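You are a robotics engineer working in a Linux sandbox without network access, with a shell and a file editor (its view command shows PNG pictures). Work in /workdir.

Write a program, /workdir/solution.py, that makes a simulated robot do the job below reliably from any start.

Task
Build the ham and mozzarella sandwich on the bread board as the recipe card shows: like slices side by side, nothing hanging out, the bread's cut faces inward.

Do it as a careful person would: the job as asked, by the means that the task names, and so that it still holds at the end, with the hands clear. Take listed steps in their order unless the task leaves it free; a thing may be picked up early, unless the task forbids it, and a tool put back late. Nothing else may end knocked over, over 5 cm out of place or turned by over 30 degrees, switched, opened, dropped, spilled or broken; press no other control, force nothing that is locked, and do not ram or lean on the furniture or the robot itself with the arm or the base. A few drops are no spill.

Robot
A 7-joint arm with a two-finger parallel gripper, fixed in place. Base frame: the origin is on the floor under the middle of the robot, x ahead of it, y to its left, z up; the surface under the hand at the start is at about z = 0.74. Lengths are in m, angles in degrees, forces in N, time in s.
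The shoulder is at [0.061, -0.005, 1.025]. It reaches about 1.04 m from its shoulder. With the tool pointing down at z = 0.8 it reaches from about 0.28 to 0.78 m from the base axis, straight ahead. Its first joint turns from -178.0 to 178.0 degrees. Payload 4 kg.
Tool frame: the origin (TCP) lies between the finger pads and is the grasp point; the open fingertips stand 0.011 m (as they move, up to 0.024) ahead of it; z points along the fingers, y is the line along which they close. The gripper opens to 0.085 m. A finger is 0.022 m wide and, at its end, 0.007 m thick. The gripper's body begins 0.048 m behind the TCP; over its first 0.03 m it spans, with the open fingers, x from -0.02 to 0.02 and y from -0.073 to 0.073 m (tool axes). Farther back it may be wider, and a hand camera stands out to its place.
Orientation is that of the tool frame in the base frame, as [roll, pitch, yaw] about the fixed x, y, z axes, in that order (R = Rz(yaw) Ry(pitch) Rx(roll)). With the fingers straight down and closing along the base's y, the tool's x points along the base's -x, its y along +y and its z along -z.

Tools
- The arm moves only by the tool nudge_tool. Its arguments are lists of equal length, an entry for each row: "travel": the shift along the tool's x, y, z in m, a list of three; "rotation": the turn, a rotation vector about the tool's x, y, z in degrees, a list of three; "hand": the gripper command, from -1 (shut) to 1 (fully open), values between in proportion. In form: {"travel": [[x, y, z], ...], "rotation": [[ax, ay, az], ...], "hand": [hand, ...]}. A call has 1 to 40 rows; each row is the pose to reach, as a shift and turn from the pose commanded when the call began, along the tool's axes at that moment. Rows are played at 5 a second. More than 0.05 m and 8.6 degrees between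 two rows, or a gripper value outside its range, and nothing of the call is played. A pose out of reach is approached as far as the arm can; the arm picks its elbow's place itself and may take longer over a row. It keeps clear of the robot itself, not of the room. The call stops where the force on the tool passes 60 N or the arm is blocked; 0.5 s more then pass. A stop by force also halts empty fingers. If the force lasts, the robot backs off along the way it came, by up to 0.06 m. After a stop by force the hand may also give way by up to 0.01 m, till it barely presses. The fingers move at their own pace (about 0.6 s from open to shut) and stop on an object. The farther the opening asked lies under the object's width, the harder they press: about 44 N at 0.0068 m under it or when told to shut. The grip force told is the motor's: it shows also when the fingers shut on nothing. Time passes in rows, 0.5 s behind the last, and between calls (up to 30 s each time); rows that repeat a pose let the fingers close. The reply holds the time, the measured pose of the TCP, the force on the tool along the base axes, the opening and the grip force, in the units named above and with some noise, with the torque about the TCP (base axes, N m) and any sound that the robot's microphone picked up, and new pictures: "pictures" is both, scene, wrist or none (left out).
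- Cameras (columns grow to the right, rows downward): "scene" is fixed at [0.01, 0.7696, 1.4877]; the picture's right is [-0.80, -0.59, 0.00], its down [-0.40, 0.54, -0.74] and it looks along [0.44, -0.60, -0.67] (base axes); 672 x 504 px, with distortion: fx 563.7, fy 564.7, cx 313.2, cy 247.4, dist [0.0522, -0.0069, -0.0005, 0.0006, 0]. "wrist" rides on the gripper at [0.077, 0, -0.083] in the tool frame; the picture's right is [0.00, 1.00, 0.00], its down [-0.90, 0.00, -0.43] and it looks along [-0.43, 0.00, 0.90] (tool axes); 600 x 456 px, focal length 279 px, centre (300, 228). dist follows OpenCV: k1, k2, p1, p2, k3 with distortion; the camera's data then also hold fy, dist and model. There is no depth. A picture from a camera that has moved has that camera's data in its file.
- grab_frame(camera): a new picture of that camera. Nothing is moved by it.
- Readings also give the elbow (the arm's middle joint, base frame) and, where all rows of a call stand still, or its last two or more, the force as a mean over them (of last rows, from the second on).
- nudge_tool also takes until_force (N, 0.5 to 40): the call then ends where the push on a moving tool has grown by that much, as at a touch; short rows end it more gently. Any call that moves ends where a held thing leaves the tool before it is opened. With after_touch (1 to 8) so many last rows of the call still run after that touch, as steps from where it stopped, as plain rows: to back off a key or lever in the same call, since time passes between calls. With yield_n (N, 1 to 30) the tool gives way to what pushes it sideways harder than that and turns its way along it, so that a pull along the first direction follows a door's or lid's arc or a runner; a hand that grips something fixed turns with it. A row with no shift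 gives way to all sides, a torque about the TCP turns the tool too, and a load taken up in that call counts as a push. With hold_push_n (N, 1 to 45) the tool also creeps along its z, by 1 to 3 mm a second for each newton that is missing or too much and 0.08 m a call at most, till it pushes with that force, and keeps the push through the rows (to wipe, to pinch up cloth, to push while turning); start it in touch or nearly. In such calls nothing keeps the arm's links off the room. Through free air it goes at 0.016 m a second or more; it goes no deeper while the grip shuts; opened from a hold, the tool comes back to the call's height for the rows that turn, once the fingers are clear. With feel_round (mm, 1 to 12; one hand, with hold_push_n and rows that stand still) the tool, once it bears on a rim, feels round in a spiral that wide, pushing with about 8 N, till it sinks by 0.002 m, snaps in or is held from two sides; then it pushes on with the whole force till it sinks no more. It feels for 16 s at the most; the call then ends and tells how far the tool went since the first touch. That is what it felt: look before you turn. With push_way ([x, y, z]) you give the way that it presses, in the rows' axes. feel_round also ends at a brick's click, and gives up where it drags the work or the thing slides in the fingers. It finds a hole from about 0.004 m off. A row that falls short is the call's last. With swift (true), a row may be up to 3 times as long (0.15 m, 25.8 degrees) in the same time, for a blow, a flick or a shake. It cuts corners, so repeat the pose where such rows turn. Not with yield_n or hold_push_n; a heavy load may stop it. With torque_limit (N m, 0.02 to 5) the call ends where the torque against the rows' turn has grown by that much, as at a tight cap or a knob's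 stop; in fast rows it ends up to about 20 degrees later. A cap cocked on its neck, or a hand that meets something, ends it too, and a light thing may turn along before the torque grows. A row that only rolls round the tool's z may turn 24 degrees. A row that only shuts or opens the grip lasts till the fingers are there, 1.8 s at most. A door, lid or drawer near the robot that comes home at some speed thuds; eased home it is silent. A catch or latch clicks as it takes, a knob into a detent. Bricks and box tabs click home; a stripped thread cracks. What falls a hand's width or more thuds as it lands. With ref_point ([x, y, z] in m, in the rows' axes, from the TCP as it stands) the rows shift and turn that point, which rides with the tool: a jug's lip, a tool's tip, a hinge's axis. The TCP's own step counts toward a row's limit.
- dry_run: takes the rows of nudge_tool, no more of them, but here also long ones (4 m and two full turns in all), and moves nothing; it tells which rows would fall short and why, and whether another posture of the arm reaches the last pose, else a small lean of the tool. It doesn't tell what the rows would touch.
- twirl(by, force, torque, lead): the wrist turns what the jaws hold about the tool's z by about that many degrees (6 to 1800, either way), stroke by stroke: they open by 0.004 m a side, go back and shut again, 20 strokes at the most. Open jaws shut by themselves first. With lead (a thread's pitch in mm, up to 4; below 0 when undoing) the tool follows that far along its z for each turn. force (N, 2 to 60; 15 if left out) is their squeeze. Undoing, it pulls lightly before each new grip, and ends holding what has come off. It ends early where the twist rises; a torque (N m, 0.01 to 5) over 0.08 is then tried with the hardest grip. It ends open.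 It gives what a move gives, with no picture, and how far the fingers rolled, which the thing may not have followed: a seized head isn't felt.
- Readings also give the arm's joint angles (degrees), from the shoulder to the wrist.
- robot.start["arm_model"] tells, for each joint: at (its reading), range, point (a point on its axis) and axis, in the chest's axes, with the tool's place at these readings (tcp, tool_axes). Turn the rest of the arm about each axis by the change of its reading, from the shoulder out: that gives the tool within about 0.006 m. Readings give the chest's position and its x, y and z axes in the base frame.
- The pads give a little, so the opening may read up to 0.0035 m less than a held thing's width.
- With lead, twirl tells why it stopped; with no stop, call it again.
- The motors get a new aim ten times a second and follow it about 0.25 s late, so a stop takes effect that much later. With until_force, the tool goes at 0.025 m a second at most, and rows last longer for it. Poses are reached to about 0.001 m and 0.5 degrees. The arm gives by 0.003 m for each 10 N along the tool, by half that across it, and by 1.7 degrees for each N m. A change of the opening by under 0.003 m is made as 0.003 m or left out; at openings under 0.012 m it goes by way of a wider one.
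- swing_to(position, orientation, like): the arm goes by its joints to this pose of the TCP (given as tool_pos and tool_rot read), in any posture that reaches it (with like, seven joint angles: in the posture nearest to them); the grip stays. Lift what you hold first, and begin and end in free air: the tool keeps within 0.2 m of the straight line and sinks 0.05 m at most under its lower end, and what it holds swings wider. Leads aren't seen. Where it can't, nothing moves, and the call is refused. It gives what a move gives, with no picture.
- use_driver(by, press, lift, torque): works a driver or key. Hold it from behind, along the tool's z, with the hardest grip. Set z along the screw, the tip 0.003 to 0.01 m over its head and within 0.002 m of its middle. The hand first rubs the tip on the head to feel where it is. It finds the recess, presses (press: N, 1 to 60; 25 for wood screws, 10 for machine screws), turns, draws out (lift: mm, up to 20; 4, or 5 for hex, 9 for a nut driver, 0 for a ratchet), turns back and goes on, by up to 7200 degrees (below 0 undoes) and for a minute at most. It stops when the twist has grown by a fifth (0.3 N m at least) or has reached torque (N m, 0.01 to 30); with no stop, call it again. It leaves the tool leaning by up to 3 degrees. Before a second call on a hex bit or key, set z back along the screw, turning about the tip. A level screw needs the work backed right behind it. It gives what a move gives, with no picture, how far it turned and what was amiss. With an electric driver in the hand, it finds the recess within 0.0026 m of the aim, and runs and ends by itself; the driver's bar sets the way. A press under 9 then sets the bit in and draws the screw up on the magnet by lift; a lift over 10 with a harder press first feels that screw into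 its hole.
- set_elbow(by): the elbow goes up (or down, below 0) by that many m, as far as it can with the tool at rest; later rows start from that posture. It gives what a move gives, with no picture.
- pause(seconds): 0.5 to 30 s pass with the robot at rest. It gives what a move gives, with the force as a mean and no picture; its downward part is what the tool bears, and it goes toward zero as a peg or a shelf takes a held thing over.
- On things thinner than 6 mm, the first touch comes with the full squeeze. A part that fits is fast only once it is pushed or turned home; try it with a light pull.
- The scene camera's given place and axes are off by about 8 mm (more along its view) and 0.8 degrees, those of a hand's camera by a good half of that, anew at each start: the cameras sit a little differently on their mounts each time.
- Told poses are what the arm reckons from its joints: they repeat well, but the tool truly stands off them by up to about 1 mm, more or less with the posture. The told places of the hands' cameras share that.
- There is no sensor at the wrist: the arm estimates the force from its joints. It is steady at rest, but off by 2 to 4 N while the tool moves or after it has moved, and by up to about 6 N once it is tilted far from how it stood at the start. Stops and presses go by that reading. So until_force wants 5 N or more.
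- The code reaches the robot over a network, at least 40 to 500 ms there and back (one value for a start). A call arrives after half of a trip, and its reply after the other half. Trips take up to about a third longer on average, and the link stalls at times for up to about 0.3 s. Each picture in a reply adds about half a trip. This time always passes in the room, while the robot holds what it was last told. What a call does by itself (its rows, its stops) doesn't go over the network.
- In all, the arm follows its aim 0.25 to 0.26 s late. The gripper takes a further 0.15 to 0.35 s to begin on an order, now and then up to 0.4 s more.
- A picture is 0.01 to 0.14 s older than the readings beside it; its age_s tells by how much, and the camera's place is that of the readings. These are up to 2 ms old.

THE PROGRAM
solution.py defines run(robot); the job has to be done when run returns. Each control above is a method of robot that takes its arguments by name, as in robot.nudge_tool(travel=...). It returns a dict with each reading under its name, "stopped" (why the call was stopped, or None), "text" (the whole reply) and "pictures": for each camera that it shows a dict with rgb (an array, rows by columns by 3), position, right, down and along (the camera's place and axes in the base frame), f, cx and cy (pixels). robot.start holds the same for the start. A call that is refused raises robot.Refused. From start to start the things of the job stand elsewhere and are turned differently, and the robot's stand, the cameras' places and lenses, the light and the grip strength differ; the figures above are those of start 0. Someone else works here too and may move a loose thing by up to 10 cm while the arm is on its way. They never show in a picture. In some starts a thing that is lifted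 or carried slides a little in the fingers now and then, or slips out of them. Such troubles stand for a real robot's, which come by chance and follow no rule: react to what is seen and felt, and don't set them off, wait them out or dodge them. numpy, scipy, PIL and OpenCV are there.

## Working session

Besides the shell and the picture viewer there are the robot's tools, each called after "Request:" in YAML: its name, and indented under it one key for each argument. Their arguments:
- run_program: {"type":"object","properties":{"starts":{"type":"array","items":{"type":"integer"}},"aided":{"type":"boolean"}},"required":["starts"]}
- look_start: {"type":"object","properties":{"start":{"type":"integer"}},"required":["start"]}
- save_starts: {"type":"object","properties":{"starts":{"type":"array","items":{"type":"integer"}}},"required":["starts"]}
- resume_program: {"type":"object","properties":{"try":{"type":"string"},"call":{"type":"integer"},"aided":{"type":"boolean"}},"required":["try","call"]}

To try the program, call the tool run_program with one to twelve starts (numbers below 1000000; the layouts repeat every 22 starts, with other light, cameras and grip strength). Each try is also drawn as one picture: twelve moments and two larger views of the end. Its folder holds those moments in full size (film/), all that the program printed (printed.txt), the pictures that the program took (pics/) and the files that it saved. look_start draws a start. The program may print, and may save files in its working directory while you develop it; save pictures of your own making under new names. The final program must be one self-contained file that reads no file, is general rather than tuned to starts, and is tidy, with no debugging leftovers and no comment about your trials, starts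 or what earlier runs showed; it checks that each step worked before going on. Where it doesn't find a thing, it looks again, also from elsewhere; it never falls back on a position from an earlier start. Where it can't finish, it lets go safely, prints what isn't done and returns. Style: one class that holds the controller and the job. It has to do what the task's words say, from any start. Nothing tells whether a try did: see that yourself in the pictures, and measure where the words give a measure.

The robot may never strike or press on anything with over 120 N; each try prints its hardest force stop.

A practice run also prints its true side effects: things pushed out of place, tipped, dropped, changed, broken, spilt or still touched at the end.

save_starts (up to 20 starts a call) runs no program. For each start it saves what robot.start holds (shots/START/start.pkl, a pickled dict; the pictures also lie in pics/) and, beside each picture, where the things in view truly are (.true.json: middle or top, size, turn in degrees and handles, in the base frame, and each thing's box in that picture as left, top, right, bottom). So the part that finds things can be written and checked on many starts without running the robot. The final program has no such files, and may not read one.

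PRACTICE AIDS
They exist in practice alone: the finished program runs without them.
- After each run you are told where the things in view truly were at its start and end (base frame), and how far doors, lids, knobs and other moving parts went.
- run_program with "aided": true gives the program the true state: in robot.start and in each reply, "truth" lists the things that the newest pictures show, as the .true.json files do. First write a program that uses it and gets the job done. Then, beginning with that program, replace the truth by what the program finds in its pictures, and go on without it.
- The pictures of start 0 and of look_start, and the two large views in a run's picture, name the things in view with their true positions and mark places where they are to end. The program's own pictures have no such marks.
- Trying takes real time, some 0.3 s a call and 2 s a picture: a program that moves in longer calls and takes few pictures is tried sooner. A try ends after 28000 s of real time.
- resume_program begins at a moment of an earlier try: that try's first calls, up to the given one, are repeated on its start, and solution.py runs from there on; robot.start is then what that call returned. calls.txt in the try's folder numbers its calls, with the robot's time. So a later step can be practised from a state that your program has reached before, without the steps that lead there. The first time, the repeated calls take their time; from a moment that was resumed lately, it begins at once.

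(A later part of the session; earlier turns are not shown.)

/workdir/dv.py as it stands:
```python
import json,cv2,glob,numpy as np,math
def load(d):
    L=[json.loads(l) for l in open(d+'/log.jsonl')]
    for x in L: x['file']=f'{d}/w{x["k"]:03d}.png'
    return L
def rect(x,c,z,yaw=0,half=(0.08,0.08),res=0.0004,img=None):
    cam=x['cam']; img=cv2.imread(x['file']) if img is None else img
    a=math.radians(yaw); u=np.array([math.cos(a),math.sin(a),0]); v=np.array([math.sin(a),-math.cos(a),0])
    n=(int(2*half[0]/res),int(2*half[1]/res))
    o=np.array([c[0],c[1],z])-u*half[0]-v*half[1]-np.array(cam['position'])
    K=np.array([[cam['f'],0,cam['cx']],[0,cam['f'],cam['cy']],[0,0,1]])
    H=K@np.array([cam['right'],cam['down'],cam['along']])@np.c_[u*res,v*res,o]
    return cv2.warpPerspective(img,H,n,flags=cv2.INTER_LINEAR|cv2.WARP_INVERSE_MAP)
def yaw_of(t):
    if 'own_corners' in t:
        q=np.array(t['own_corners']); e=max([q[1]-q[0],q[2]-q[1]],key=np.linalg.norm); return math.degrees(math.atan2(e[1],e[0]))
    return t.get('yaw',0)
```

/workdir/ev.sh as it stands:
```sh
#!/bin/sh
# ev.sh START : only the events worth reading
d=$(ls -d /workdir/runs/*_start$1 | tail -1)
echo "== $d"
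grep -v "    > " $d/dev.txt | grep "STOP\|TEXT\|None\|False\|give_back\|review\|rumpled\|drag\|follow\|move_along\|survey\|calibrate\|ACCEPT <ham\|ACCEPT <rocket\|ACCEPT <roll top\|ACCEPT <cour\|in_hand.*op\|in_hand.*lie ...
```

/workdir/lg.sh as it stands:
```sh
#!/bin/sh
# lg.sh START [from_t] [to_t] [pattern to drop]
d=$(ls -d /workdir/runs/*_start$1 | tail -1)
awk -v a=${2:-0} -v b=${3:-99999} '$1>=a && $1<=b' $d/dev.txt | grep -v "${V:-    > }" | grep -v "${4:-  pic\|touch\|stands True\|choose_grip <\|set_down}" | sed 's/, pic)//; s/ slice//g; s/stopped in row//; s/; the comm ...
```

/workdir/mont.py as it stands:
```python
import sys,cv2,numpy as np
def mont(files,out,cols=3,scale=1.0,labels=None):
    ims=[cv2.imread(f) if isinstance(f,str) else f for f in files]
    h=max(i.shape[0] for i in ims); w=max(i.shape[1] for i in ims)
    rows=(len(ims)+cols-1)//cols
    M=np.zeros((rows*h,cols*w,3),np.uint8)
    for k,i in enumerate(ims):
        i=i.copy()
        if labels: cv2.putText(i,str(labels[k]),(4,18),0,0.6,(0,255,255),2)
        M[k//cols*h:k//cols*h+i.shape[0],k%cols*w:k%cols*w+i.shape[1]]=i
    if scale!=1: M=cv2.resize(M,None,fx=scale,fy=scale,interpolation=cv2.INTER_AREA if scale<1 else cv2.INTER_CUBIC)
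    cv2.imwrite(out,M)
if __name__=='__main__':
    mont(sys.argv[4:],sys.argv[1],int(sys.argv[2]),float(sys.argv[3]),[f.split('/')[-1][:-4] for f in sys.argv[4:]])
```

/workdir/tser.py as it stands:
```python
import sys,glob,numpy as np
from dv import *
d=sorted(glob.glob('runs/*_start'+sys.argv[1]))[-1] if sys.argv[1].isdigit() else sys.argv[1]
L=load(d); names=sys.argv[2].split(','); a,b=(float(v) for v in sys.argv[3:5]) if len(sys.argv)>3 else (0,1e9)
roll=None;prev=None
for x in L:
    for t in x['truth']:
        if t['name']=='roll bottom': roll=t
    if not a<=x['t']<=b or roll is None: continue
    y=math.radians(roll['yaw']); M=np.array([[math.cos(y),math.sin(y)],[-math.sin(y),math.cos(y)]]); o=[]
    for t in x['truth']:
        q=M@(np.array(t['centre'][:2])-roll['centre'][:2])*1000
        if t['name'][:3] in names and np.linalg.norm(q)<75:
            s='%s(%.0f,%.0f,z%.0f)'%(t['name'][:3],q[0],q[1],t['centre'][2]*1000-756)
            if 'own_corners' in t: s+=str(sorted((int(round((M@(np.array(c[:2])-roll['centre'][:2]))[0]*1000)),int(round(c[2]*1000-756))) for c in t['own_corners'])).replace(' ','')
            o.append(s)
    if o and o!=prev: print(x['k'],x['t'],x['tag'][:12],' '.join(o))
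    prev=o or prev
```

Request:
run_program:
  starts: [3,6,8,9,10,12,13,15]
  aided: true

```text
start 3: the program ran to its end; ended at 588 s after 363 calls; force stops 0; side effects: none; picture: runs/031_start3/film.png
truly, at the start (base frame, m): roll bottom middle [0.374, 0.597, 0.753], turned -77.0 degrees; courgette slice middle [0.539, 0.636, 0.747], turned -77.0 degrees; tomato slice middle [0.425, 0.019, 0.748], turned -43.0 degrees; tomato slice middle [0.419, -0.088, 0.748], turned 7.0 degrees; mozzarella slice middle [0.497, 0.015, 0.749]; mozzarella slice middle [0.492, -0.093, 0.749]; ham slice middle [0.575, 0.01, 0.745], its own corners [[0.549, 0.044, 0.745], [0.546, -0.02, 0.745], [0.601, -0.024, 0.745], [0.605, 0.041, 0.745]], 100% lying open; ham slice middle [0.569, -0.097, 0.745], its own corners [[0.542, -0.063, 0.745], [0.539, -0.127, 0.745], [0.594, -0.131, 0.745], [0.599, -0.067, 0.745]], 100% lying open; rocket leaf middle [0.645, 0.006, 0.745], its own corners [[0.634, 0.031, 0.745], [0.631, -0.017, 0.745], [0.657, -0.019, 0.745], [0.66, 0.03, 0.745]], 100% lying open; rocket leaf middle [0.639, -0.102, 0.745], its own corners [[0.627, -0.076, 0.746], [0.624, -0.125, 0.746], [0.65, -0.127, 0.746], [0.653, -0.078, 0.746]], 100% lying open; roll top middle [0.457, 0.616, 0.756], turned -77.0 degrees; bread board middle [0.51, 0.222, 0.748], turned -172.0 degrees; blue platter middle [0.535, -0.041, 0.745], turned -93.0 degrees
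truly, at the end (base frame, m): roll bottom middle [0.507, 0.222, 0.765], turned -172.0 degrees; courgette slice middle [0.512, 0.224, 0.778], turned -172.0 degrees; ham slice middle [0.476, 0.217, 0.798], its own corners [[0.449, 0.185, 0.795], [0.51, 0.196, 0.796], [0.503, 0.248, 0.794], [0.44, 0.24, 0.795]], 100% lying open; ham slice middle [0.536, 0.228, 0.797], its own corners [[0.564, 0.258, 0.792], [0.504, 0.252, 0.791], [0.51, 0.199, 0.793], [0.57, 0.204, 0.795]], 100% lying open; roll top middle [0.505, 0.223, 0.814], turned -173.0 degrees; bread board middle [0.51, 0.222, 0.748], turned -172.0 degrees; blue platter middle [0.535, -0.041, 0.745], turned -93.0 degrees; recipe card middle [0.811, 0.371, 0.873], turned -99.0 degrees
The sandwich is built.

start 6: the program ran to its end; ended at 563 s after 409 calls; force stops 0; side effects: none; picture: runs/031_start6/film.png
truly, at the start (base frame, m): roll bottom middle [0.523, 0.554, 0.753], turned -98.0 degrees; courgette slice middle [0.692, 0.53, 0.747], turned -98.0 degrees; tomato slice middle [0.468, -0.014, 0.748], turned -35.0 degrees; tomato slice middle [0.477, -0.122, 0.748], turned 15.0 degrees; mozzarella slice middle [0.54, -0.008, 0.749]; mozzarella slice middle [0.549, -0.116, 0.749]; ham slice middle [0.617, -0.002, 0.745], its own corners [[0.587, 0.028, 0.745], [0.593, -0.036, 0.745], [0.648, -0.032, 0.745], [0.643, 0.033, 0.745]], 100% lying open; ham slice middle [0.626, -0.11, 0.745], its own corners [[0.595, -0.079, 0.745], [0.602, -0.144, 0.745], [0.656, -0.139, 0.745], [0.652, -0.075, 0.745]], 100% lying open; rocket leaf middle [0.687, 0.004, 0.745], its own corners [[0.672, 0.027, 0.745], [0.676, -0.022, 0.745], [0.702, -0.02, 0.745], [0.698, 0.03, 0.745]],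 100% lying open; rocket leaf middle [0.696, -0.104, 0.745], its own corners [[0.681, -0.08, 0.746], [0.685, -0.129, 0.746], [0.711, -0.127, 0.746], [0.707, -0.078, 0.746]], 100% lying open; roll top middle [0.607, 0.542, 0.756], turned -98.0 degrees; bread board middle [0.617, 0.224, 0.748], turned 165.0 degrees; blue platter middle [0.585, -0.059, 0.745], turned -85.0 degrees
truly, at the end (base frame, m): roll bottom middle [0.628, 0.243, 0.765], turned 146.0 degrees; courgette slice middle [0.628, 0.242, 0.778], turned 147.0 degrees; tomato slice middle [0.607, 0.262, 0.785], turned -112.0 degrees; tomato slice middle [0.633, 0.192, 0.773], turned -4.0 degrees; mozzarella slice middle [0.591, 0.227, 0.777]; mozzarella slice middle [0.63, 0.141, 0.761]; ham slice middle [0.644, 0.218, 0.787], its own corners [[0.681, 0.235, 0.782], [0.622, 0.252, 0.792], [0.608, 0.2, 0.787], [0.665, 0.182, 0.783]], 100% lying open; ham slice middle [0.578, 0.221, 0.772], its own corners [[0.558, 0.233, 0.757], [0.573, 0.185, 0.757], [0.615, 0.208, 0.779], [0.583, 0.254, 0.794]], 75% lying open; rocket leaf middle [0.575, 0.214, 0.776], its own corners [[0.55, 0.215, 0.766], [0.596, 0.2, 0.768], [0.601, 0.216, 0.784], [0.554, 0.231, 0.782]], 91% lying open; rocket leaf middle [0.563, 0.193, 0.763], its own corners [[0.535, 0.192, 0.761], [0.58, 0.173, 0.761], [0.589, 0.194, 0.764], [0.544, 0.214, 0.764]], 100% lying open; roll top middle [0.607, 0.542, 0.756], turned -98.0 degrees; bread board middle [0.617, 0.224, 0.748], turned 165.0 degrees; blue platter middle [0.585, -0.059, 0.745], turned -85.0 degrees
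Stopped: the rocket leaf will not come to lie on its seat. Not laid: rocket leaf, rocket leaf, roll top.

start 8: the program ran to its end; ended at 595 s after 395 calls; force stops 0; side effects: none; picture: runs/031_start8/film.png
truly, at the start (base frame, m): roll bottom middle [0.504, 0.459, 0.753], turned -88.0 degrees; courgette slice middle [0.674, 0.466, 0.747], turned -88.0 degrees; tomato slice middle [0.571, -0.095, 0.748], turned -38.0 degrees; tomato slice middle [0.574, -0.203, 0.748], turned 12.0 degrees; mozzarella slice middle [0.643, -0.093, 0.749]; mozzarella slice middle [0.647, -0.201, 0.749]; ham slice middle [0.721, -0.091, 0.745], its own corners [[0.693, -0.06, 0.745], [0.695, -0.124, 0.745], [0.75, -0.123, 0.745], [0.749, -0.058, 0.745]], 100% lying open; ham slice middle [0.724, -0.199, 0.745], its own corners [[0.695, -0.167, 0.745], [0.698, -0.231, 0.745], [0.752, -0.23, 0.745], [0.751, -0.166, 0.745]], 100% lying open; rocket leaf middle [0.791, -0.089, 0.745], its own corners [[0.778, -0.065, 0.745], [0.779, -0.114, 0.745], [0.805, -0.114, 0.745], [0.804, -0.064, 0.745]], 100% lying open; rocket leaf middle [0.794, -0.197, 0.745], its own corners [[0.78, -0.172, 0.746], [0.782, -0.222, 0.746], [0.808, -0.221, 0.746], [0.807, -0.172, 0.746]], 100% lying open; roll top middle [0.589, 0.463, 0.756], turned -88.0 degrees; bread board middle [0.667, 0.166, 0.748], turned -178.0 degrees
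truly, at the end (base frame, m): roll bottom middle [0.665, 0.167, 0.765], turned -178.0 degrees; courgette slice middle [0.67, 0.167, 0.778], turned -178.0 degrees; tomato slice middle [0.694, 0.168, 0.785], turned -42.0 degrees; tomato slice middle [0.636, 0.166, 0.785], turned 20.0 degrees; ham slice middle [0.631, 0.166, 0.798], its own corners [[0.601, 0.137, 0.795], [0.662, 0.141, 0.792], [0.662, 0.194, 0.795], [0.598, 0.192, 0.794]], 100% lying open; ham slice middle [0.696, 0.169, 0.797], its own corners [[0.727, 0.196, 0.793], [0.666, 0.197, 0.795], [0.664, 0.143, 0.795], [0.727, 0.142, 0.792]], 100% lying open; roll top middle [0.664, 0.168, 0.815], turned -178.0 degrees; bread board middle [0.667, 0.166, 0.748], turned -178.0 degrees; blue platter middle [0.686, -0.146, 0.745], turned -88.0 degrees
The sandwich is built.

start 9: the program ran to its end; ended at 603 s after 364 calls; force stops 0; side effects: none; picture: runs/031_start9/film.png
truly, at the start (base frame, m): roll bottom middle [0.447, 0.534, 0.753], turned -81.0 degrees; courgette slice middle [0.614, 0.561, 0.747], turned -81.0 degrees; tomato slice middle [0.406, 0.008, 0.748], turned -46.0 degrees; tomato slice middle [0.395, -0.1, 0.748], turned 4.0 degrees; mozzarella slice middle [0.478, 0.001, 0.749]; mozzarella slice middle [0.468, -0.107, 0.749]; ham slice middle [0.555, -0.007, 0.745], its own corners [[0.531, 0.027, 0.745], [0.525, -0.036, 0.745], [0.58, -0.042, 0.745], [0.586, 0.022, 0.745]], 100% lying open; ham slice middle [0.544, -0.115, 0.745], its own corners [[0.52, -0.079, 0.745], [0.514, -0.144, 0.745], [0.568, -0.149, 0.745], [0.576, -0.085, 0.745]], 100% lying open; rocket leaf middle [0.625, -0.014, 0.745], its own corners [[0.614, 0.011, 0.745], [0.61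, -0.037, 0.745], [0.635, -0.04, 0.745], [0.64, 0.009, 0.745]], 100% lying open; rocket leaf middle [0.614, -0.122, 0.745], its own corners [[0.603, -0.096, 0.746], [0.599, -0.145, 0.746], [0.624, -0.147, 0.746], [0.63, -0.098, 0.746]], 100% lying open; roll top middle [0.531, 0.548, 0.756], turned -81.0 degrees; bread board middle [0.541, 0.249, 0.748], turned 164.0 degrees
truly, at the end (base frame, m): roll bottom middle [0.542, 0.249, 0.765], turned 164.0 degrees; courgette slice middle [0.543, 0.249, 0.778], turned 165.0 degrees; tomato slice middle [0.515, 0.257, 0.785], turned -44.0 degrees; tomato slice middle [0.57, 0.241, 0.785], turned 5.0 degrees; ham slice middle [0.514, 0.259, 0.798], its own corners [[0.552, 0.275, 0.796], [0.492, 0.293, 0.794], [0.478, 0.241, 0.793], [0.535, 0.223, 0.796]], 100% lying open; ham slice middle [0.579, 0.237, 0.797], its own corners [[0.541, 0.218, 0.796], [0.602, 0.204, 0.789], [0.617, 0.256, 0.795], [0.555, 0.272, 0.797]], 100% lying open; roll top middle [0.543, 0.249, 0.815], turned 164.0 degrees; bread board middle [0.541, 0.249, 0.748], turned 164.0 degrees; blue platter middle [0.513, -0.057, 0.745], turned -96.0 degrees; blue platter middle [0.55, 0.551, 0.745], turned -81.0 degrees
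The sandwich is built.

start 10: the program ran to its end; ended at 564 s after 398 calls; force stops 0; side effects: none; picture: runs/031_start10/film.png
truly, at the start (base frame, m): roll bottom middle [0.489, 0.53, 0.753], turned -86.0 degrees; courgette slice middle [0.658, 0.542, 0.747], turned -86.0 degrees; tomato slice middle [0.5, -0.074, 0.748], turned -44.0 degrees; tomato slice middle [0.492, -0.181, 0.748], turned 6.0 degrees; mozzarella slice middle [0.572, -0.079, 0.749]; mozzarella slice middle [0.564, -0.187, 0.749]; ham slice middle [0.649, -0.085, 0.745], its own corners [[0.624, -0.051, 0.745], [0.62, -0.115, 0.745], [0.675, -0.12, 0.745], [0.68, -0.055, 0.745]], 100% lying open; ham slice middle [0.641, -0.193, 0.745], its own corners [[0.616, -0.158, 0.745], [0.611, -0.222, 0.745], [0.666, -0.227, 0.745], [0.672, -0.163, 0.745]], 100% lying open; rocket leaf middle [0.719, -0.091, 0.745], its own corners [[0.708, -0.065, 0.745], [0.705, -0.114, 0.745], [0.73, -0.116, 0.745], [0.734, -0.067, 0.745]], 100% lying open; rocket leaf middle [0.711, -0.198, 0.745], its own corners [[0.7, -0.172, 0.746], [0.696, -0.221, 0.746], [0.722, -0.223, 0.746], [0.726, -0.174, 0.746]], 100% lying open; roll top middle [0.573, 0.536, 0.756], turned -86.0 degrees; bread board middle [0.586, 0.199, 0.748], turned 115.0 degrees
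truly, at the end (base frame, m): roll bottom middle [0.586, 0.198, 0.765], turned 114.0 degrees; courgette slice middle [0.588, 0.195, 0.778], turned 114.0 degrees; tomato slice middle [0.574, 0.225, 0.785], turned -100.0 degrees; tomato slice middle [0.598, 0.171, 0.785], turned -68.0 degrees; ham slice middle [0.572, 0.227, 0.797], its own corners [[0.536, 0.246, 0.793], [0.559, 0.189, 0.793], [0.61, 0.208, 0.796], [0.586, 0.265, 0.793]], 99% lying open; ham slice middle [0.6, 0.169, 0.798], its own corners [[0.561, 0.188, 0.795], [0.587, 0.13, 0.795], [0.637, 0.152, 0.796], [0.612, 0.208, 0.793]], 100% lying open; roll top middle [0.585, 0.201, 0.814], turned 114.0 degrees; bread board middle [0.586, 0.199, 0.748], turned 115.0 degrees; blue platter middle [0.608, -0.136, 0.745], turned -94.0 degrees
The sandwich is built.

start 12: the program ran to its end; ended at 647 s after 415 calls; force stops 0; side effects: none; picture: runs/031_start12/film.png
truly, at the start (base frame, m): roll bottom middle [0.369, 0.488, 0.753], turned -90.0 degrees; courgette slice middle [0.539, 0.488, 0.747], turned -90.0 degrees; tomato slice middle [0.426, -0.1, 0.748], turned -37.0 degrees; tomato slice middle [0.431, -0.208, 0.748], turned 13.0 degrees; mozzarella slice middle [0.498, -0.096, 0.749]; mozzarella slice middle [0.503, -0.205, 0.749]; ham slice middle [0.576, -0.093, 0.745], its own corners [[0.547, -0.062, 0.745], [0.55, -0.126, 0.745], [0.605, -0.124, 0.745], [0.602, -0.059, 0.745]], 100% lying open; ham slice middle [0.58, -0.201, 0.745], its own corners [[0.551, -0.17, 0.745], [0.554, -0.234, 0.745], [0.609, -0.232, 0.745], [0.607, -0.167, 0.745]], 100% lying open; rocket leaf middle [0.646, -0.09, 0.745], its own corners [[0.632, -0.066, 0.745], [0.634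, -0.115, 0.745], [0.66, -0.114, 0.745], [0.658, -0.065, 0.745]], 100% lying open; rocket leaf middle [0.65, -0.198, 0.745], its own corners [[0.636, -0.174, 0.746], [0.639, -0.223, 0.746], [0.664, -0.222, 0.746], [0.662, -0.173, 0.746]], 100% lying open; roll top middle [0.454, 0.488, 0.756], turned -90.0 degrees; bread board middle [0.505, 0.148, 0.748], turned 172.0 degrees; blue platter middle [0.541, -0.149, 0.745], turned -87.0 degrees
truly, at the end (base frame, m): roll bottom middle [0.505, 0.147, 0.765], turned 172.0 degrees; courgette slice middle [0.509, 0.146, 0.778], turned 171.0 degrees; tomato slice middle [0.474, 0.151, 0.785], turned -12.0 degrees; tomato slice middle [0.533, 0.143, 0.785], turned 7.0 degrees; mozzarella slice middle [0.532, 0.142, 0.794]; mozzarella slice middle [0.474, 0.15, 0.794]; ham slice middle [0.47, 0.153, 0.798], its own corners [[0.437, 0.13, 0.793], [0.498, 0.123, 0.798], [0.505, 0.177, 0.797], [0.443, 0.183, 0.791]], 100% lying open; ham slice middle [0.542, 0.145, 0.797], its own corners [[0.506, 0.122, 0.796], [0.569, 0.114, 0.793], [0.575, 0.167, 0.79], [0.514, 0.177, 0.795]], 100% lying open; roll top middle [0.504, 0.146, 0.815], turned 172.0 degrees; bread board middle [0.505, 0.148, 0.748], turned 172.0 degrees; recipe card middle [0.829, 0.232, 0.873], turned -94.0 degrees; blue platter middle [0.541, -0.149, 0.745], turned -87.0 degrees; blue platter middle [0.474, 0.488, 0.745], turned -90.0 degrees
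The sandwich is built.

start 13: the program ran to its end; ended at 592 s after 383 calls; force stops 0; side effects: none; picture: runs/031_start13/film.png
truly, at the start (base frame, m): roll bottom middle [0.409, 0.464, 0.753], turned -92.0 degrees; courgette slice middle [0.579, 0.457, 0.747], turned -92.0 degrees; tomato slice middle [0.398, -0.086, 0.748], turned -47.0 degrees; tomato slice middle [0.386, -0.193, 0.748], turned 3.0 degrees; mozzarella slice middle [0.47, -0.094, 0.749]; mozzarella slice middle [0.458, -0.201, 0.749]; ham slice middle [0.547, -0.103, 0.745], its own corners [[0.523, -0.068, 0.745], [0.516, -0.131, 0.745], [0.571, -0.138, 0.745], [0.579, -0.074, 0.745]], 100% lying open; ham slice middle [0.535, -0.21, 0.745], its own corners [[0.51, -0.175, 0.745], [0.504, -0.239, 0.745], [0.558, -0.245, 0.745], [0.566, -0.181, 0.745]], 100% lying open; rocket leaf middle [0.616, -0.111, 0.745], its own corners [[0.606, -0.085, 0.745], [0.601, -0.134, 0.745], [0.627, -0.137, 0.745], [0.632, -0.088, 0.745]], 100% lying open; rocket leaf middle [0.604, -0.218, 0.745], its own corners [[0.594, -0.192, 0.746], [0.589, -0.241, 0.746], [0.614, -0.244, 0.746], [0.62, -0.195, 0.746]], 100% lying open; roll top middle [0.494, 0.46, 0.756], turned -92.0 degrees; bread board middle [0.509, 0.17, 0.748], turned 159.0 degrees; blue platter middle [0.504, -0.152, 0.745], turned -97.0 degrees; recipe card middle [0.818, 0.142, 0.873], turned -97.0 degrees
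truly, at the end (base frame, m): roll bottom middle [0.509, 0.17, 0.765], turned 160.0 degrees; courgette slice middle [0.508, 0.171, 0.778], turned 160.0 degrees; tomato slice middle [0.481, 0.181, 0.785], turned -52.0 degrees; tomato slice middle [0.536, 0.161, 0.785], turned 14.0 degrees; mozzarella slice middle [0.477, 0.184, 0.794]; mozzarella slice middle [0.536, 0.16, 0.794]; ham slice middle [0.473, 0.185, 0.798], its own corners [[0.434, 0.173, 0.794], [0.491, 0.148, 0.797], [0.512, 0.199, 0.798], [0.455, 0.221, 0.79]], 100% lying open; ham slice middle [0.539, 0.16, 0.798], its own corners [[0.5, 0.148, 0.793], [0.558, 0.123, 0.795], [0.578, 0.174, 0.794], [0.519, 0.196, 0.793]], 100% lying open; rocket leaf middle [0.479, 0.184, 0.805], its own corners [[0.452, 0.18, 0.804], [0.499, 0.166, 0.803], [0.506, 0.188, 0.802], [0.458, 0.202, 0.804]], 100% lying open; roll top middle [0.494, 0.46, 0.756], turned -92.0 degrees; bread board middle [0.509, 0.17, 0.748], turned 159.0 degrees; blue platter middle [0.504, -0.152, 0.745], turned -97.0 degrees
Stopped: no rocket leaf is to be found. Not laid: rocket leaf, roll top.

start 15: the program ran to its end; ended at 651 s after 391 calls; force stops 0; side effects: none; picture: runs/031_start15/film.png
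truly, at the start (base frame, m): roll bottom middle [0.474, 0.444, 0.753], turned -86.0 degrees; courgette slice middle [0.644, 0.455, 0.747], turned -86.0 degrees; tomato slice middle [0.452, -0.162, 0.748], turned -36.0 degrees; tomato slice middle [0.46, -0.27, 0.748], turned 14.0 degrees; mozzarella slice middle [0.524, -0.156, 0.749]; mozzarella slice middle [0.533, -0.264, 0.749]; ham slice middle [0.602, -0.151, 0.745], its own corners [[0.572, -0.121, 0.745], [0.577, -0.185, 0.745], [0.632, -0.181, 0.745], [0.627, -0.116, 0.745]], 100% lying open; ham slice middle [0.61, -0.258, 0.745], its own corners [[0.579, -0.228, 0.745], [0.585, -0.292, 0.745], [0.64, -0.288, 0.745], [0.635, -0.224, 0.745]], 100% lying open; rocket leaf middle [0.671, -0.145, 0.745], its own corners [[0.657, -0.122, 0.745], [0.661, -0.171, 0.745], [0.686, -0.169, 0.745], [0.683, -0.12, 0.745]], 100% lying open; rocket leaf middle [0.68, -0.253, 0.745], its own corners [[0.665, -0.229, 0.746], [0.669, -0.278, 0.746], [0.694, -0.276, 0.746], [0.691, -0.227, 0.746]], 100% lying open; roll top middle [0.559, 0.45, 0.756], turned -86.0 degrees; bread board middle [0.523, 0.117, 0.748], turned -173.0 degrees; blue platter middle [0.569, -0.207, 0.745], turned -86.0 degrees
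truly, at the end (base frame, m): roll bottom middle [0.522, 0.118, 0.765], turned -173.0 degrees; courgette slice middle [0.527, 0.119, 0.778], turned -173.0 degrees; tomato slice middle [0.493, 0.115, 0.785], turned -6.0 degrees; tomato slice middle [0.551, 0.122, 0.785], turned 25.0 degrees; mozzarella slice middle [0.552, 0.122, 0.794]; ham slice middle [0.554, 0.124, 0.799], its own corners [[0.586, 0.149, 0.796], [0.524, 0.151, 0.796], [0.523, 0.096, 0.795], [0.586, 0.099, 0.796]], 100% lying open; ham slice middle [0.49, 0.115, 0.799], its own corners [[0.521, 0.144, 0.802], [0.458, 0.14, 0.794], [0.461, 0.086, 0.795], [0.524, 0.09, 0.798]], 100% lying open; rocket leaf middle [0.554, 0.121, 0.806], its own corners [[0.532, 0.106, 0.802], [0.58, 0.114, 0.807], [0.576, 0.137, 0.804], [0.527, 0.128, 0.803]], 100% lying open; rocket leaf middle [0.678, -0.25, 0.756], its own corners [[0.665, -0.233, 0.758], [0.668, -0.265, 0.763], [0.69, -0.259, 0.767], [0.687, -0.23, 0.751]], 61% lying open; roll top middle [0.559, 0.45, 0.756], turned -86.0 degrees; bread board middle [0.523, 0.117, 0.748], turned -173.0 degrees; blue platter middle [0.569, -0.207, 0.745], turned -86.0 degrees
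Stopped: the rocket leaf will not come to lie on its seat. Not laid: rocket leaf, roll top.
```

```bash
cd /workdir; for s in 6 13 15; do ./ev.sh $s | awk '$1>300 || $1=="=="'; done
```

```text
== /workdir/runs/031_start6
 311.8 in_hand 0 w .0024 g 39.1 z .8324 true-[-1. -4.6] yaw 2 z .812 op .33
 318.0 in_hand 0 w .0024 g 38.8 z .8709 true-[-1.9 -2.8] yaw 4 z .852 op .25
 340.3 close_on False w .0 g 31.5 F 4.3
 350.3 lies_rumpled True w .0852 g .1 F .6
 350.3 ACC ham fit .00 true-[ 5.6 10.7] yaw 42 z .775 op .72
 365.9 in_hand 0 w .0024 g 38.3 z .8324 true-[-2. 2.9] yaw -74 z .809 op .28
 373.7 in_hand 0 w .0024 g 38.6 z .8709 true-[.1 3.4] yaw -84 z .850 op .23
 394.1 ACC ham fit .69 true-[ 4.4 -.6] yaw -1 z .788 op 1.0
 420.6 in_hand 0 w .0145 g .1 z .7764 true-[-.6 -.6] yaw 2 z .785 op .68
 426.5 in_hand 0 w .0145 g .0 z .8169 true-[-.3 -1.9] yaw 5 z .826 op .7
 441.6 stands False w .0852 g .1 F .8
 441.6 lies_rumpled False w .0852 g .1 F .8
 467.1 in_hand 0 w .0156 g .0 z .7764 true-[1.7 .9] yaw -0 z .786 op .72
 473.1 in_hand 0 w .0156 g .0 z .8169 true-[ 1.1 -.9] yaw 1 z .828 op .79
 486.3 lower_around None w .044 g .0 F 1.2
 492.4 lower_around None w .0444 g .1 F 1.3
 498.8 lower_around None w .044 g .0 F -.2
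 504.9 lower_around None w .0435 g .0 F 1.0
 516.7 in_hand None w .016 g .0 z .8169 true-[-7.1 7. ] yaw 2 z .776 op .91
 516.7 give_back > ()
 529.5 lower_around None w .044 g .0 F .5
 535.8 lower_around None w .0444 g .1 F 1.5
 542.0 lower_around None w .044 g .0 F 1.6
 548.3 lower_around None w .0444 g .2 F .0
 554.5 lower_around None w .0444 g .0 F .7
== /workdir/runs/031_start13
 322.8 in_hand 0 w .0027 g 36.8 z .8330 true-[ 1.1 -3.9] yaw 86 z .810 op .27
 329.8 in_hand 0 w .0027 g 37.0 z .8715 true-[ 1.9 -3.3] yaw -90 z .851 op .3
 346.1 ACC ham fit .89 true-[ 2. -.6] yaw -3 z .798 op 1.0
 362.6 in_hand 0 w .0027 g 36.8 z .8330 true-[ .3 -2.9] yaw 83 z .809 op .21
 370.1 in_hand 0 w .0027 g 36.8 z .8715 true-[ 1.9 -3.9] yaw 88 z .852 op .31
 387.1 ACC ham fit .80 true-[-1.2 -.2] yaw -1 z .799 op 1.0
 418.1 in_hand 0 w .0148 g .2 z .7770 true-[2. .2] yaw 0 z .787 op .72
 425.0 in_hand 0 w .0148 g .1 z .8175 true-[ 1.8 -0. ] yaw 2 z .827 op .79
 437.4 ACC rocket leaf fit 1.00 true-[-1.2 -.3] yaw 1 z .805 op 1.0
 465.6 in_hand 0 w .016 g .1 z .7770 true-[-2.1 -0. ] yaw -1 z .788 op .44
 472.4 in_hand 0 w .016 g .0 z .8175 true-[-1.5 .2] yaw -3 z .828 op .35
 498.6 in_hand 0 w .0145 g .0 z .8175 true-[-39.7 1.7] yaw 0 z .805 op 1.0
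 500.4 in_hand None w .0145 g .1 z .8175 true-[-3.1 81.3] yaw 1 z .805 op 1.0
 500.4 give_back > ()
 516.1 stands False w .0852 g .0 F -.1
 516.1 lies_rumpled False w .0852 g .0 F -.1
 538.5 survey 90 {'rocket leaf': '()'}
 560.9 survey 0 {'rocket leaf': '()'}
 583.9 survey -90 {'rocket leaf': '()'}
== /workdir/runs/031_start15
 324.1 in_hand 0 w .0024 g 35.8 z .8330 true-[-1. -.8] yaw 53 z .808 op .21
 331.9 in_hand 0 w .0021 g 36.0 z .8715 true-[-3.3 1.1] yaw -30 z .850 op .25
 350.5 ACC ham fit .97 true-[2.3 1.2] yaw -9 z .799 op 1.0
 367.1 in_hand 0 w .0028 g 35.5 z .8330 true-[ 1.2 -2.4] yaw 81 z .809 op .19
 374.8 in_hand 0 w .0024 g 35.9 z .8715 true-[-.5 .4] yaw 45 z .851 op .2
 392.8 ACC ham fit .85 true-[-.4 .1] yaw -3 z .799 op 1.0
 426.2 in_hand 0 w .014 g .0 z .7770 true-[.2 .4] yaw 0 z .787 op .72
 433.4 in_hand 0 w .014 g .0 z .8175 true-[ .6 -.8] yaw 4 z .826 op .74
 445.1 ACC rocket leaf fit .92 true-[ .9 -1.8] yaw 2 z .806 op 1.0
 471.5 in_hand 0 w .0136 g 1.1 z .7770 true-[ 2. -.1] yaw -12 z .790 op .35
 478.6 in_hand None w .0136 g .5 z .8175 true-[ 2.6 -.7] yaw -13 z .829 op .33
 478.6 give_back > ()
 503.0 lower_around None w .0444 g .1 F .6
 516.4 lower_around None w .0441 g .0 F .5
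 529.8 lower_around None w .0448 g .0 F -.9
 543.2 lower_around None w .0448 g .0 F .3
 556.6 lower_around None w .0448 g .0 F .7
 570.2 lower_around None w .0448 g .1 F .3
 585.1 lower_around None w .0448 g .1 F .9
 599.7 lower_around None w .0448 g .1 F .2
 607.8 lower_around None w .0448 g .0 F .7
 621.5 lower_around None w .0448 g .0 F -.3
 635.1 lower_around None w .0448 g .0 F .5
```

View /workdir/runs/031_start6/film.png

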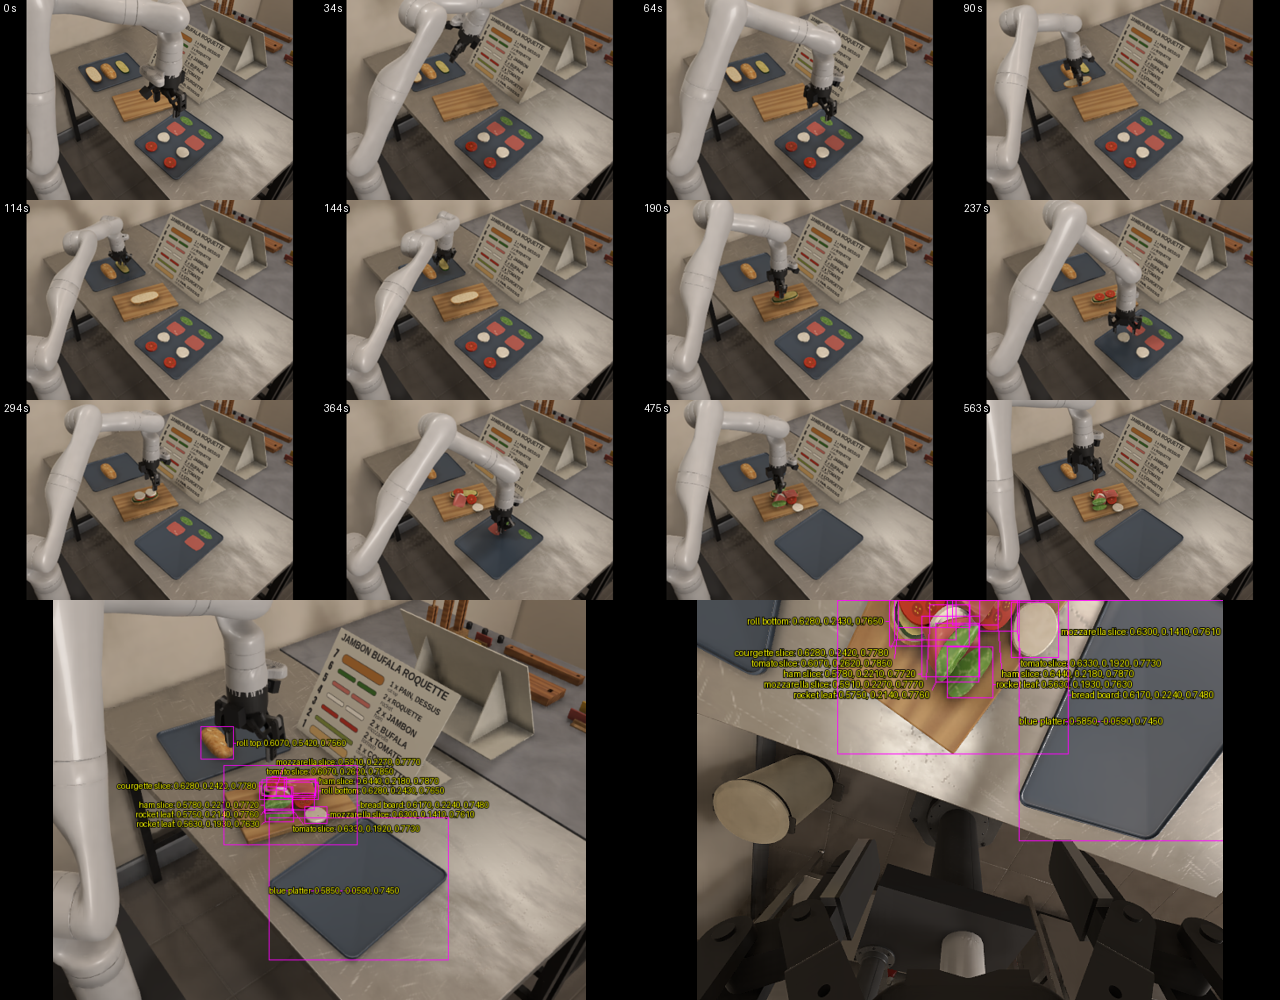

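```bash
cd /workdir && V=zzz W=175 ./lg.sh 6 298 351 'xxx' | grep -v "touch<\|hand<view" ; python3 tser.py runs/031_start6 ham,moz,tom,roll 290 360
```

```text
 300.0 > move<view<locate 10 miss [ .4 -.7 -1.2] F .9 cmd 85.0 w 85.2 g .1
 300.0 pic 53 view<locate<advance ham
 300.0 locate (<ham [ .6267 -.1095] yaw 95 base .7434 fit 1.00 | true-[-.5 .7] yaw 1 z .745 op 1.0> w .0852 g .1 F .9
 300.0 choose_grip <G [ .6243 -.0836] h 5 t 0 s -1> w .0852 g .1 F .9
 302.1 > move<lower_around<advance 4 miss [.2 .5 .9] F .7 cmd 28.0 w 28.4 g .0
 302.1 pic 54 lower_around<advance<run ham
 307.2 touch .7457 w .0284 g .4 F 1.6
 307.2 lower_around (<G [ .6241 -.0837] h 5 t 0 s -1>, .7457) w .0284 g .4 F 1.6
 308.1 > rise<close_on<advance 2 miss [ .2 -.1 2.3] F 4.3 cmd 28.0 w 28.4 g .3
 309.9 > hand<close_on<advance 4 miss [ 1. -.9 1.9] F 6.0 cmd .0 w 2.4 g 38.6
 309.9 close_on True w .0024 g 38.6 F 6.0
 311.8 > move<carry<advance 7 miss [-.2 .4 -3.5] F .8 cmd .0 w 2.4 g 39.1
 311.8 pic 55 carry<advance<run ham
 311.8 in_hand 0 w .0024 g 39.1 z .8324 true-[-1. -4.6] yaw 2 z .812 op .33
 314.7 > move<carry<advance 11 miss [-.1 .3 -.3] F .6 cmd .0 w 2.4 g 39.0
 316.1 > move<carry<advance 4 miss [ .1 -.9 .6] F 1.4 cmd .0 w 2.4 g 38.5
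 318.0 > move<carry<advance 7 miss [-.3 .3 -.7] F -.7 cmd .0 w 2.4 g 38.8
 318.0 pic 56 carry<advance<run ham
 318.0 in_hand 0 w .0024 g 38.8 z .8709 true-[-1.9 -2.8] yaw 4 z .852 op .25
 318.0 stands True w .0024 g 38.8 F -.7
 318.0 set_down > (ham, <G [.5629 .2385] h 75 t 0 s -1>, .7969)
 319.3 > move<drape<set_down 3 miss [-.6 .5 -.7] F -.2 cmd .0 w 2.4 g 39.0
 320.2 > move<drape<set_down 2 miss [ .3 -.3 .6] F .4 cmd .0 w 2.4 g 38.9
 323.0 > drape<set_down<carry 11 miss [ .4 -.3 .8] F 3.5 cmd .0 w 2.4 g 38.5
 323.7 > drape<set_down<carry 1 miss [.3 .2 .9] F 5.5 cmd .0 w 2.4 g 38.6
 325.4 > drape<set_down<carry 6 miss [-.2 -.3 -1.2] F 3.5 cmd 28.0 w 28.4 g .8
 326.8 > hand<drape<set_down 4 miss [-.2 .1 0. ] F 3.6 cmd 28.0 w 28.4 g .7
 328.1 > rise<set_down<carry 4 miss [ .3 .5 -.3] F 1.9 cmd 28.0 w 28.1 g .0
 332.4 > move<view<carry 8 miss [ .6 .4 -.5] F 1.3 cmd 85.0 w 85.2 g .0
 332.4 pic 57 view<carry<advance ham
 332.4 stands True w .0852 g .0 F 1.3
 333.5 > move<view<locate 2 miss [-.1 -.6 .7] F 1.1 cmd 85.0 w 85.2 g .0
 333.5 pic 58 view<locate<advance ham
 333.5 locate (<ham [.5883 .2275] yaw 75 base .7969 fit .90 | true-[.8 2.7] yaw -2 z .801 op .86> w .0852 g .0 F 1.1
 333.5 choose_grip <G [.5814 .2024] h -15 t 0 s 1> w .0852 g .0 F 1.1
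 335.7 > move<lower_around<advance 7 miss [ 0. .5 -.2] F .2 cmd 28.0 w 27.5 g .0
 335.7 pic 59 lower_around<advance<run ham
 337.4 > descend<lower_around<advance 5 miss [-.3 .2 .7] F 2.9 cmd 28.0 w 27.5 g .0
 337.4 lower_around (<G [.5826 .2034] h -15 t 0 s 1>, .7969) w .0275 g .0 F 2.9
 338.3 > rise<close_on<advance 2 miss [ .7 -.2 1.8] F 6.1 cmd 28.0 w 27.5 g .0
 340.3 > hand<close_on<advance 4 miss [ .8 -.4 -.7] F 4.3 cmd .0 w .0 g 31.5
 340.3 close_on False w .0 g 31.5 F 4.3
 342.0 > hand<advance<run 4 miss [-.8 .7 -2.2] F .5 cmd 28.0 w 28.1 g .1
 343.3 > rise<advance<run 4 miss [-.7 0. -.1] F -.6 cmd 28.0 w 28.1 g .0
 347.4 > move<view<locate 7 miss [-.2 -.4 .2] F 1.4 cmd 85.0 w 85.2 g .0
 347.4 pic 60 view<locate<advance ham
 350.3 > move<view<locate 11 miss [1. .3 .4] F .6 cmd 85.0 w 85.2 g .1
 350.3 pic 61 view<locate<advance ham
 350.3 stands True w .0852 g .1 F .6
 350.3 lies_rumpled True w .0852 g .1 F .6
 350.3 locate (<ham [.5881 .2319] yaw 165 base .7969 fit .00 | true-[ 5.6 10.7] yaw 42 z .775 op .72> w .0852 g .1 F .6
 350.3 ACCEPT <ham [.5881 .2319] yaw 165 base .7969 fit .00 | true-[ 5.6 10.7] yaw 42 z .775 op .72> SEAT true-[ 5.6 10.7] yaw 42 z .775 op .72
51 296.0 view<carry<a tom(28,0,z29) tom(-28,-0,z29) moz(28,-1,z38) moz(-30,0,z38)
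56 318.0 carry<advanc tom(28,0,z29) tom(-28,-0,z29) moz(28,-1,z38) moz(-30,0,z38) ham(47,32,z96)[(41,71),(45,69),(58,107),(62,108)]
57 332.4 view<carry<a tom(28,0,z29) tom(-28,-0,z29) moz(26,-0,z38) moz(-30,1,z38) ham(32,3,z45)[(4,42),(6,41),(47,39),(53,39)]
60 347.4 view<locate< tom(28,-4,z29) tom(-33,39,z17) moz(22,34,z22) ham(29,43,z19)[(-9,26),(13,1),(43,43),(49,1)]
```

```bash
cd /workdir && cat > ms.py <<'E'
import sys,cv2,glob
from mont import mont
d=sorted(glob.glob('runs/*_start'+sys.argv[1]))[-1] if sys.argv[1].isdigit() else sys.argv[1]
ks=list(map(int,sys.argv[2].split(','))); cols=int(sys.argv[3]); sc=float(sys.argv[4])
x0,y0,x1,y1=map(int,sys.argv[5:9]) if len(sys.argv)>5 else (130,60,470,400)
mont([cv2.resize(cv2.imread(f'{d}/w{k:03d}.png')[y0:y1,x0:x1],None,fx=sc,fy=sc,interpolation=cv2.INTER_CUBIC) for k in ks],'my/a.png',cols,1,list(map(str,ks)))
E
python3 ms.py 6 54,55,56,58,59,61 3 1.2
```

```text
(no output)
```

View /workdir/my/a.png

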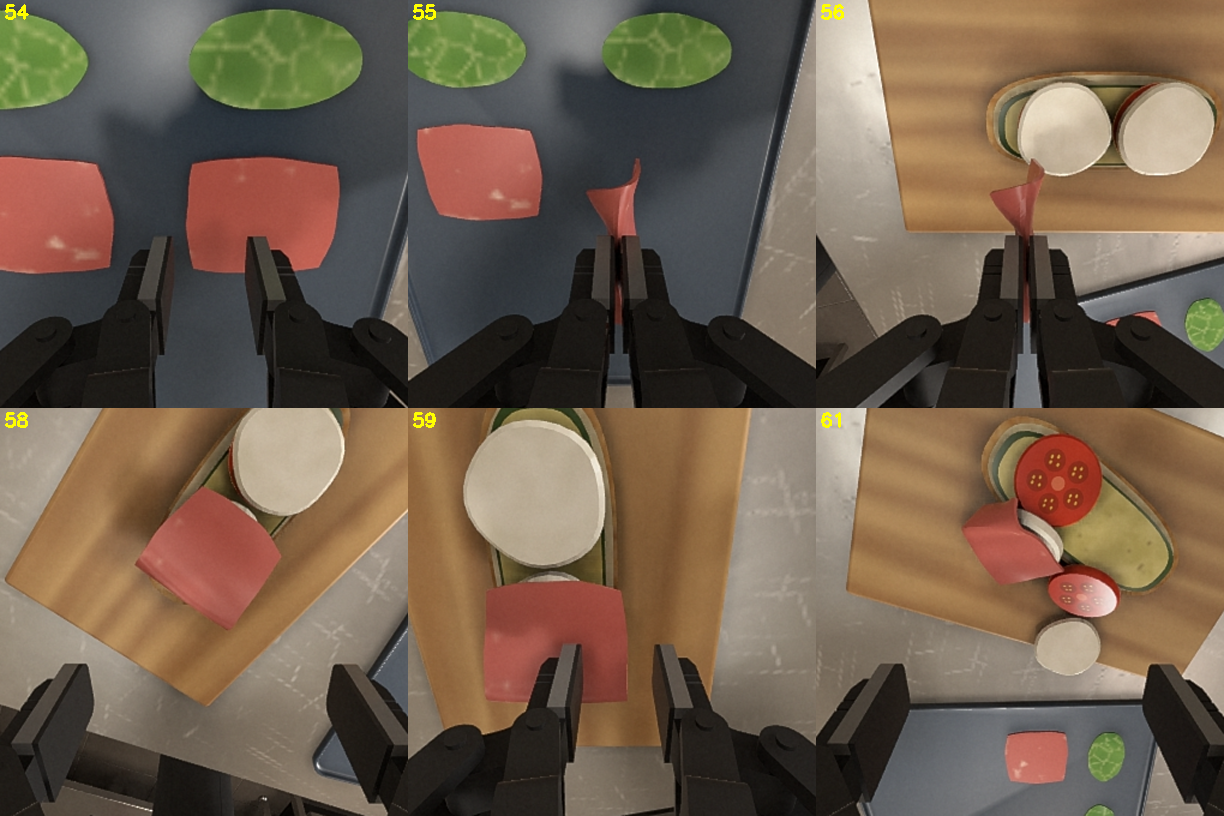

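```bash
cd /workdir && V=zzz W=150 ./lg.sh 13 445 520 'xxx' | grep  "pic\|close_on\|touch \|in_hand\|locate (" ; V=zzz W=150 ./lg.sh 15 450 504 'xxx' | grep  "pic\|close_on\|touch \|in_hand\|locate ("
```

```text
 451.6 touch .7441 w .0449 g .1 F .9
 464.1 > close_on<advance<run 7 miss [-.6 -.3 .6] F .3 cmd 16.0 w 16.0 g .3
 464.1 close_on True w .016 g .3 F .3
 465.6 pic 71 carry<advance<run rocket leaf
 465.6 in_hand 0 w .016 g .1 z .7770 true-[-2.1 -0. ] yaw -1 z .788 op .44
 472.4 pic 72 carry<advance<run rocket leaf
 472.4 in_hand 0 w .016 g .0 z .8175 true-[-1.5 .2] yaw -3 z .828 op .35
 483.4 pic 73 view<carry<advance rocket leaf
 484.9 pic 74 view<locate<advance rocket leaf
 484.9 locate (<rocket leaf [.5156 .1679] yaw 161 base .7995 fit .71 | true-[-21.5 -.2] yaw 6 z .812 op .79> w .0852 g .1 F -.5
 487.6 pic 75 lower_around<advance<run rocket leaf
 497.3 > close_on<advance<run 7 miss [ 0. -.5 .4] F .8 cmd 16.0 w 14.8 g .1
 497.3 close_on True w .0148 g .1 F .8
 498.6 pic 76 carry<advance<run rocket leaf
 498.6 in_hand 0 w .0145 g .0 z .8175 true-[-39.7 1.7] yaw 0 z .805 op 1.0
 500.4 pic 77 carry<advance<run rocket leaf
 500.4 in_hand None w .0145 g .1 z .8175 true-[-3.1 81.3] yaw 1 z .805 op 1.0
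 512.6 pic 78 view<locate<advance rocket leaf
 516.1 pic 79 view<locate<advance rocket leaf
 519.5 pic 80 view<survey<locate rocket leaf
 452.0 pic 70 lower_around<advance<run rocket leaf
 457.7 touch .7443 w .0441 g .0 F -.3
 470.0 > close_on<advance<run 7 miss [ .1 -.7 .4] F -.9 cmd 16.0 w 13.6 g 1.0
 470.0 close_on True w .0136 g 1.0 F -.9
 471.5 pic 71 carry<advance<run rocket leaf
 471.5 in_hand 0 w .0136 g 1.1 z .7770 true-[ 2. -.1] yaw -12 z .790 op .35
 478.6 pic 72 carry<advance<run rocket leaf
 478.6 in_hand None w .0136 g .5 z .8175 true-[ 2.6 -.7] yaw -13 z .829 op .33
 494.6 pic 73 view<locate<advance rocket leaf
 498.0 pic 74 view<locate<advance rocket leaf
 498.0 locate (<rocket leaf [ .6772 -.2524] yaw 94 base .7440 fit .72 | true-[ 2.4 -.9] yaw 2 z .756 op .61> w .0851 g .1 F .0
 503.0 pic 75 lower_around<advance<run rocket leaf
```

```bash
cd /workdir && python3 - <<'E'
import cv2
from mont import mont
ims=[];lb=[]
for d,ks in (('runs/031_start13',(66,71,72,74,76,79)),('runs/031_start15',(66,70,71,72,74,75))):
  for k in ks: ims.append(cv2.resize(cv2.imread(f'{d}/w{k:03d}.png')[100:400,170:430],None,fx=1.2,fy=1.2,interpolation=cv2.INTER_CUBIC)); lb.append(d[-2:]+' '+str(k))
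mont(ims,'my/a.png',4,1,lb)
E
```

```text
(no output)
```

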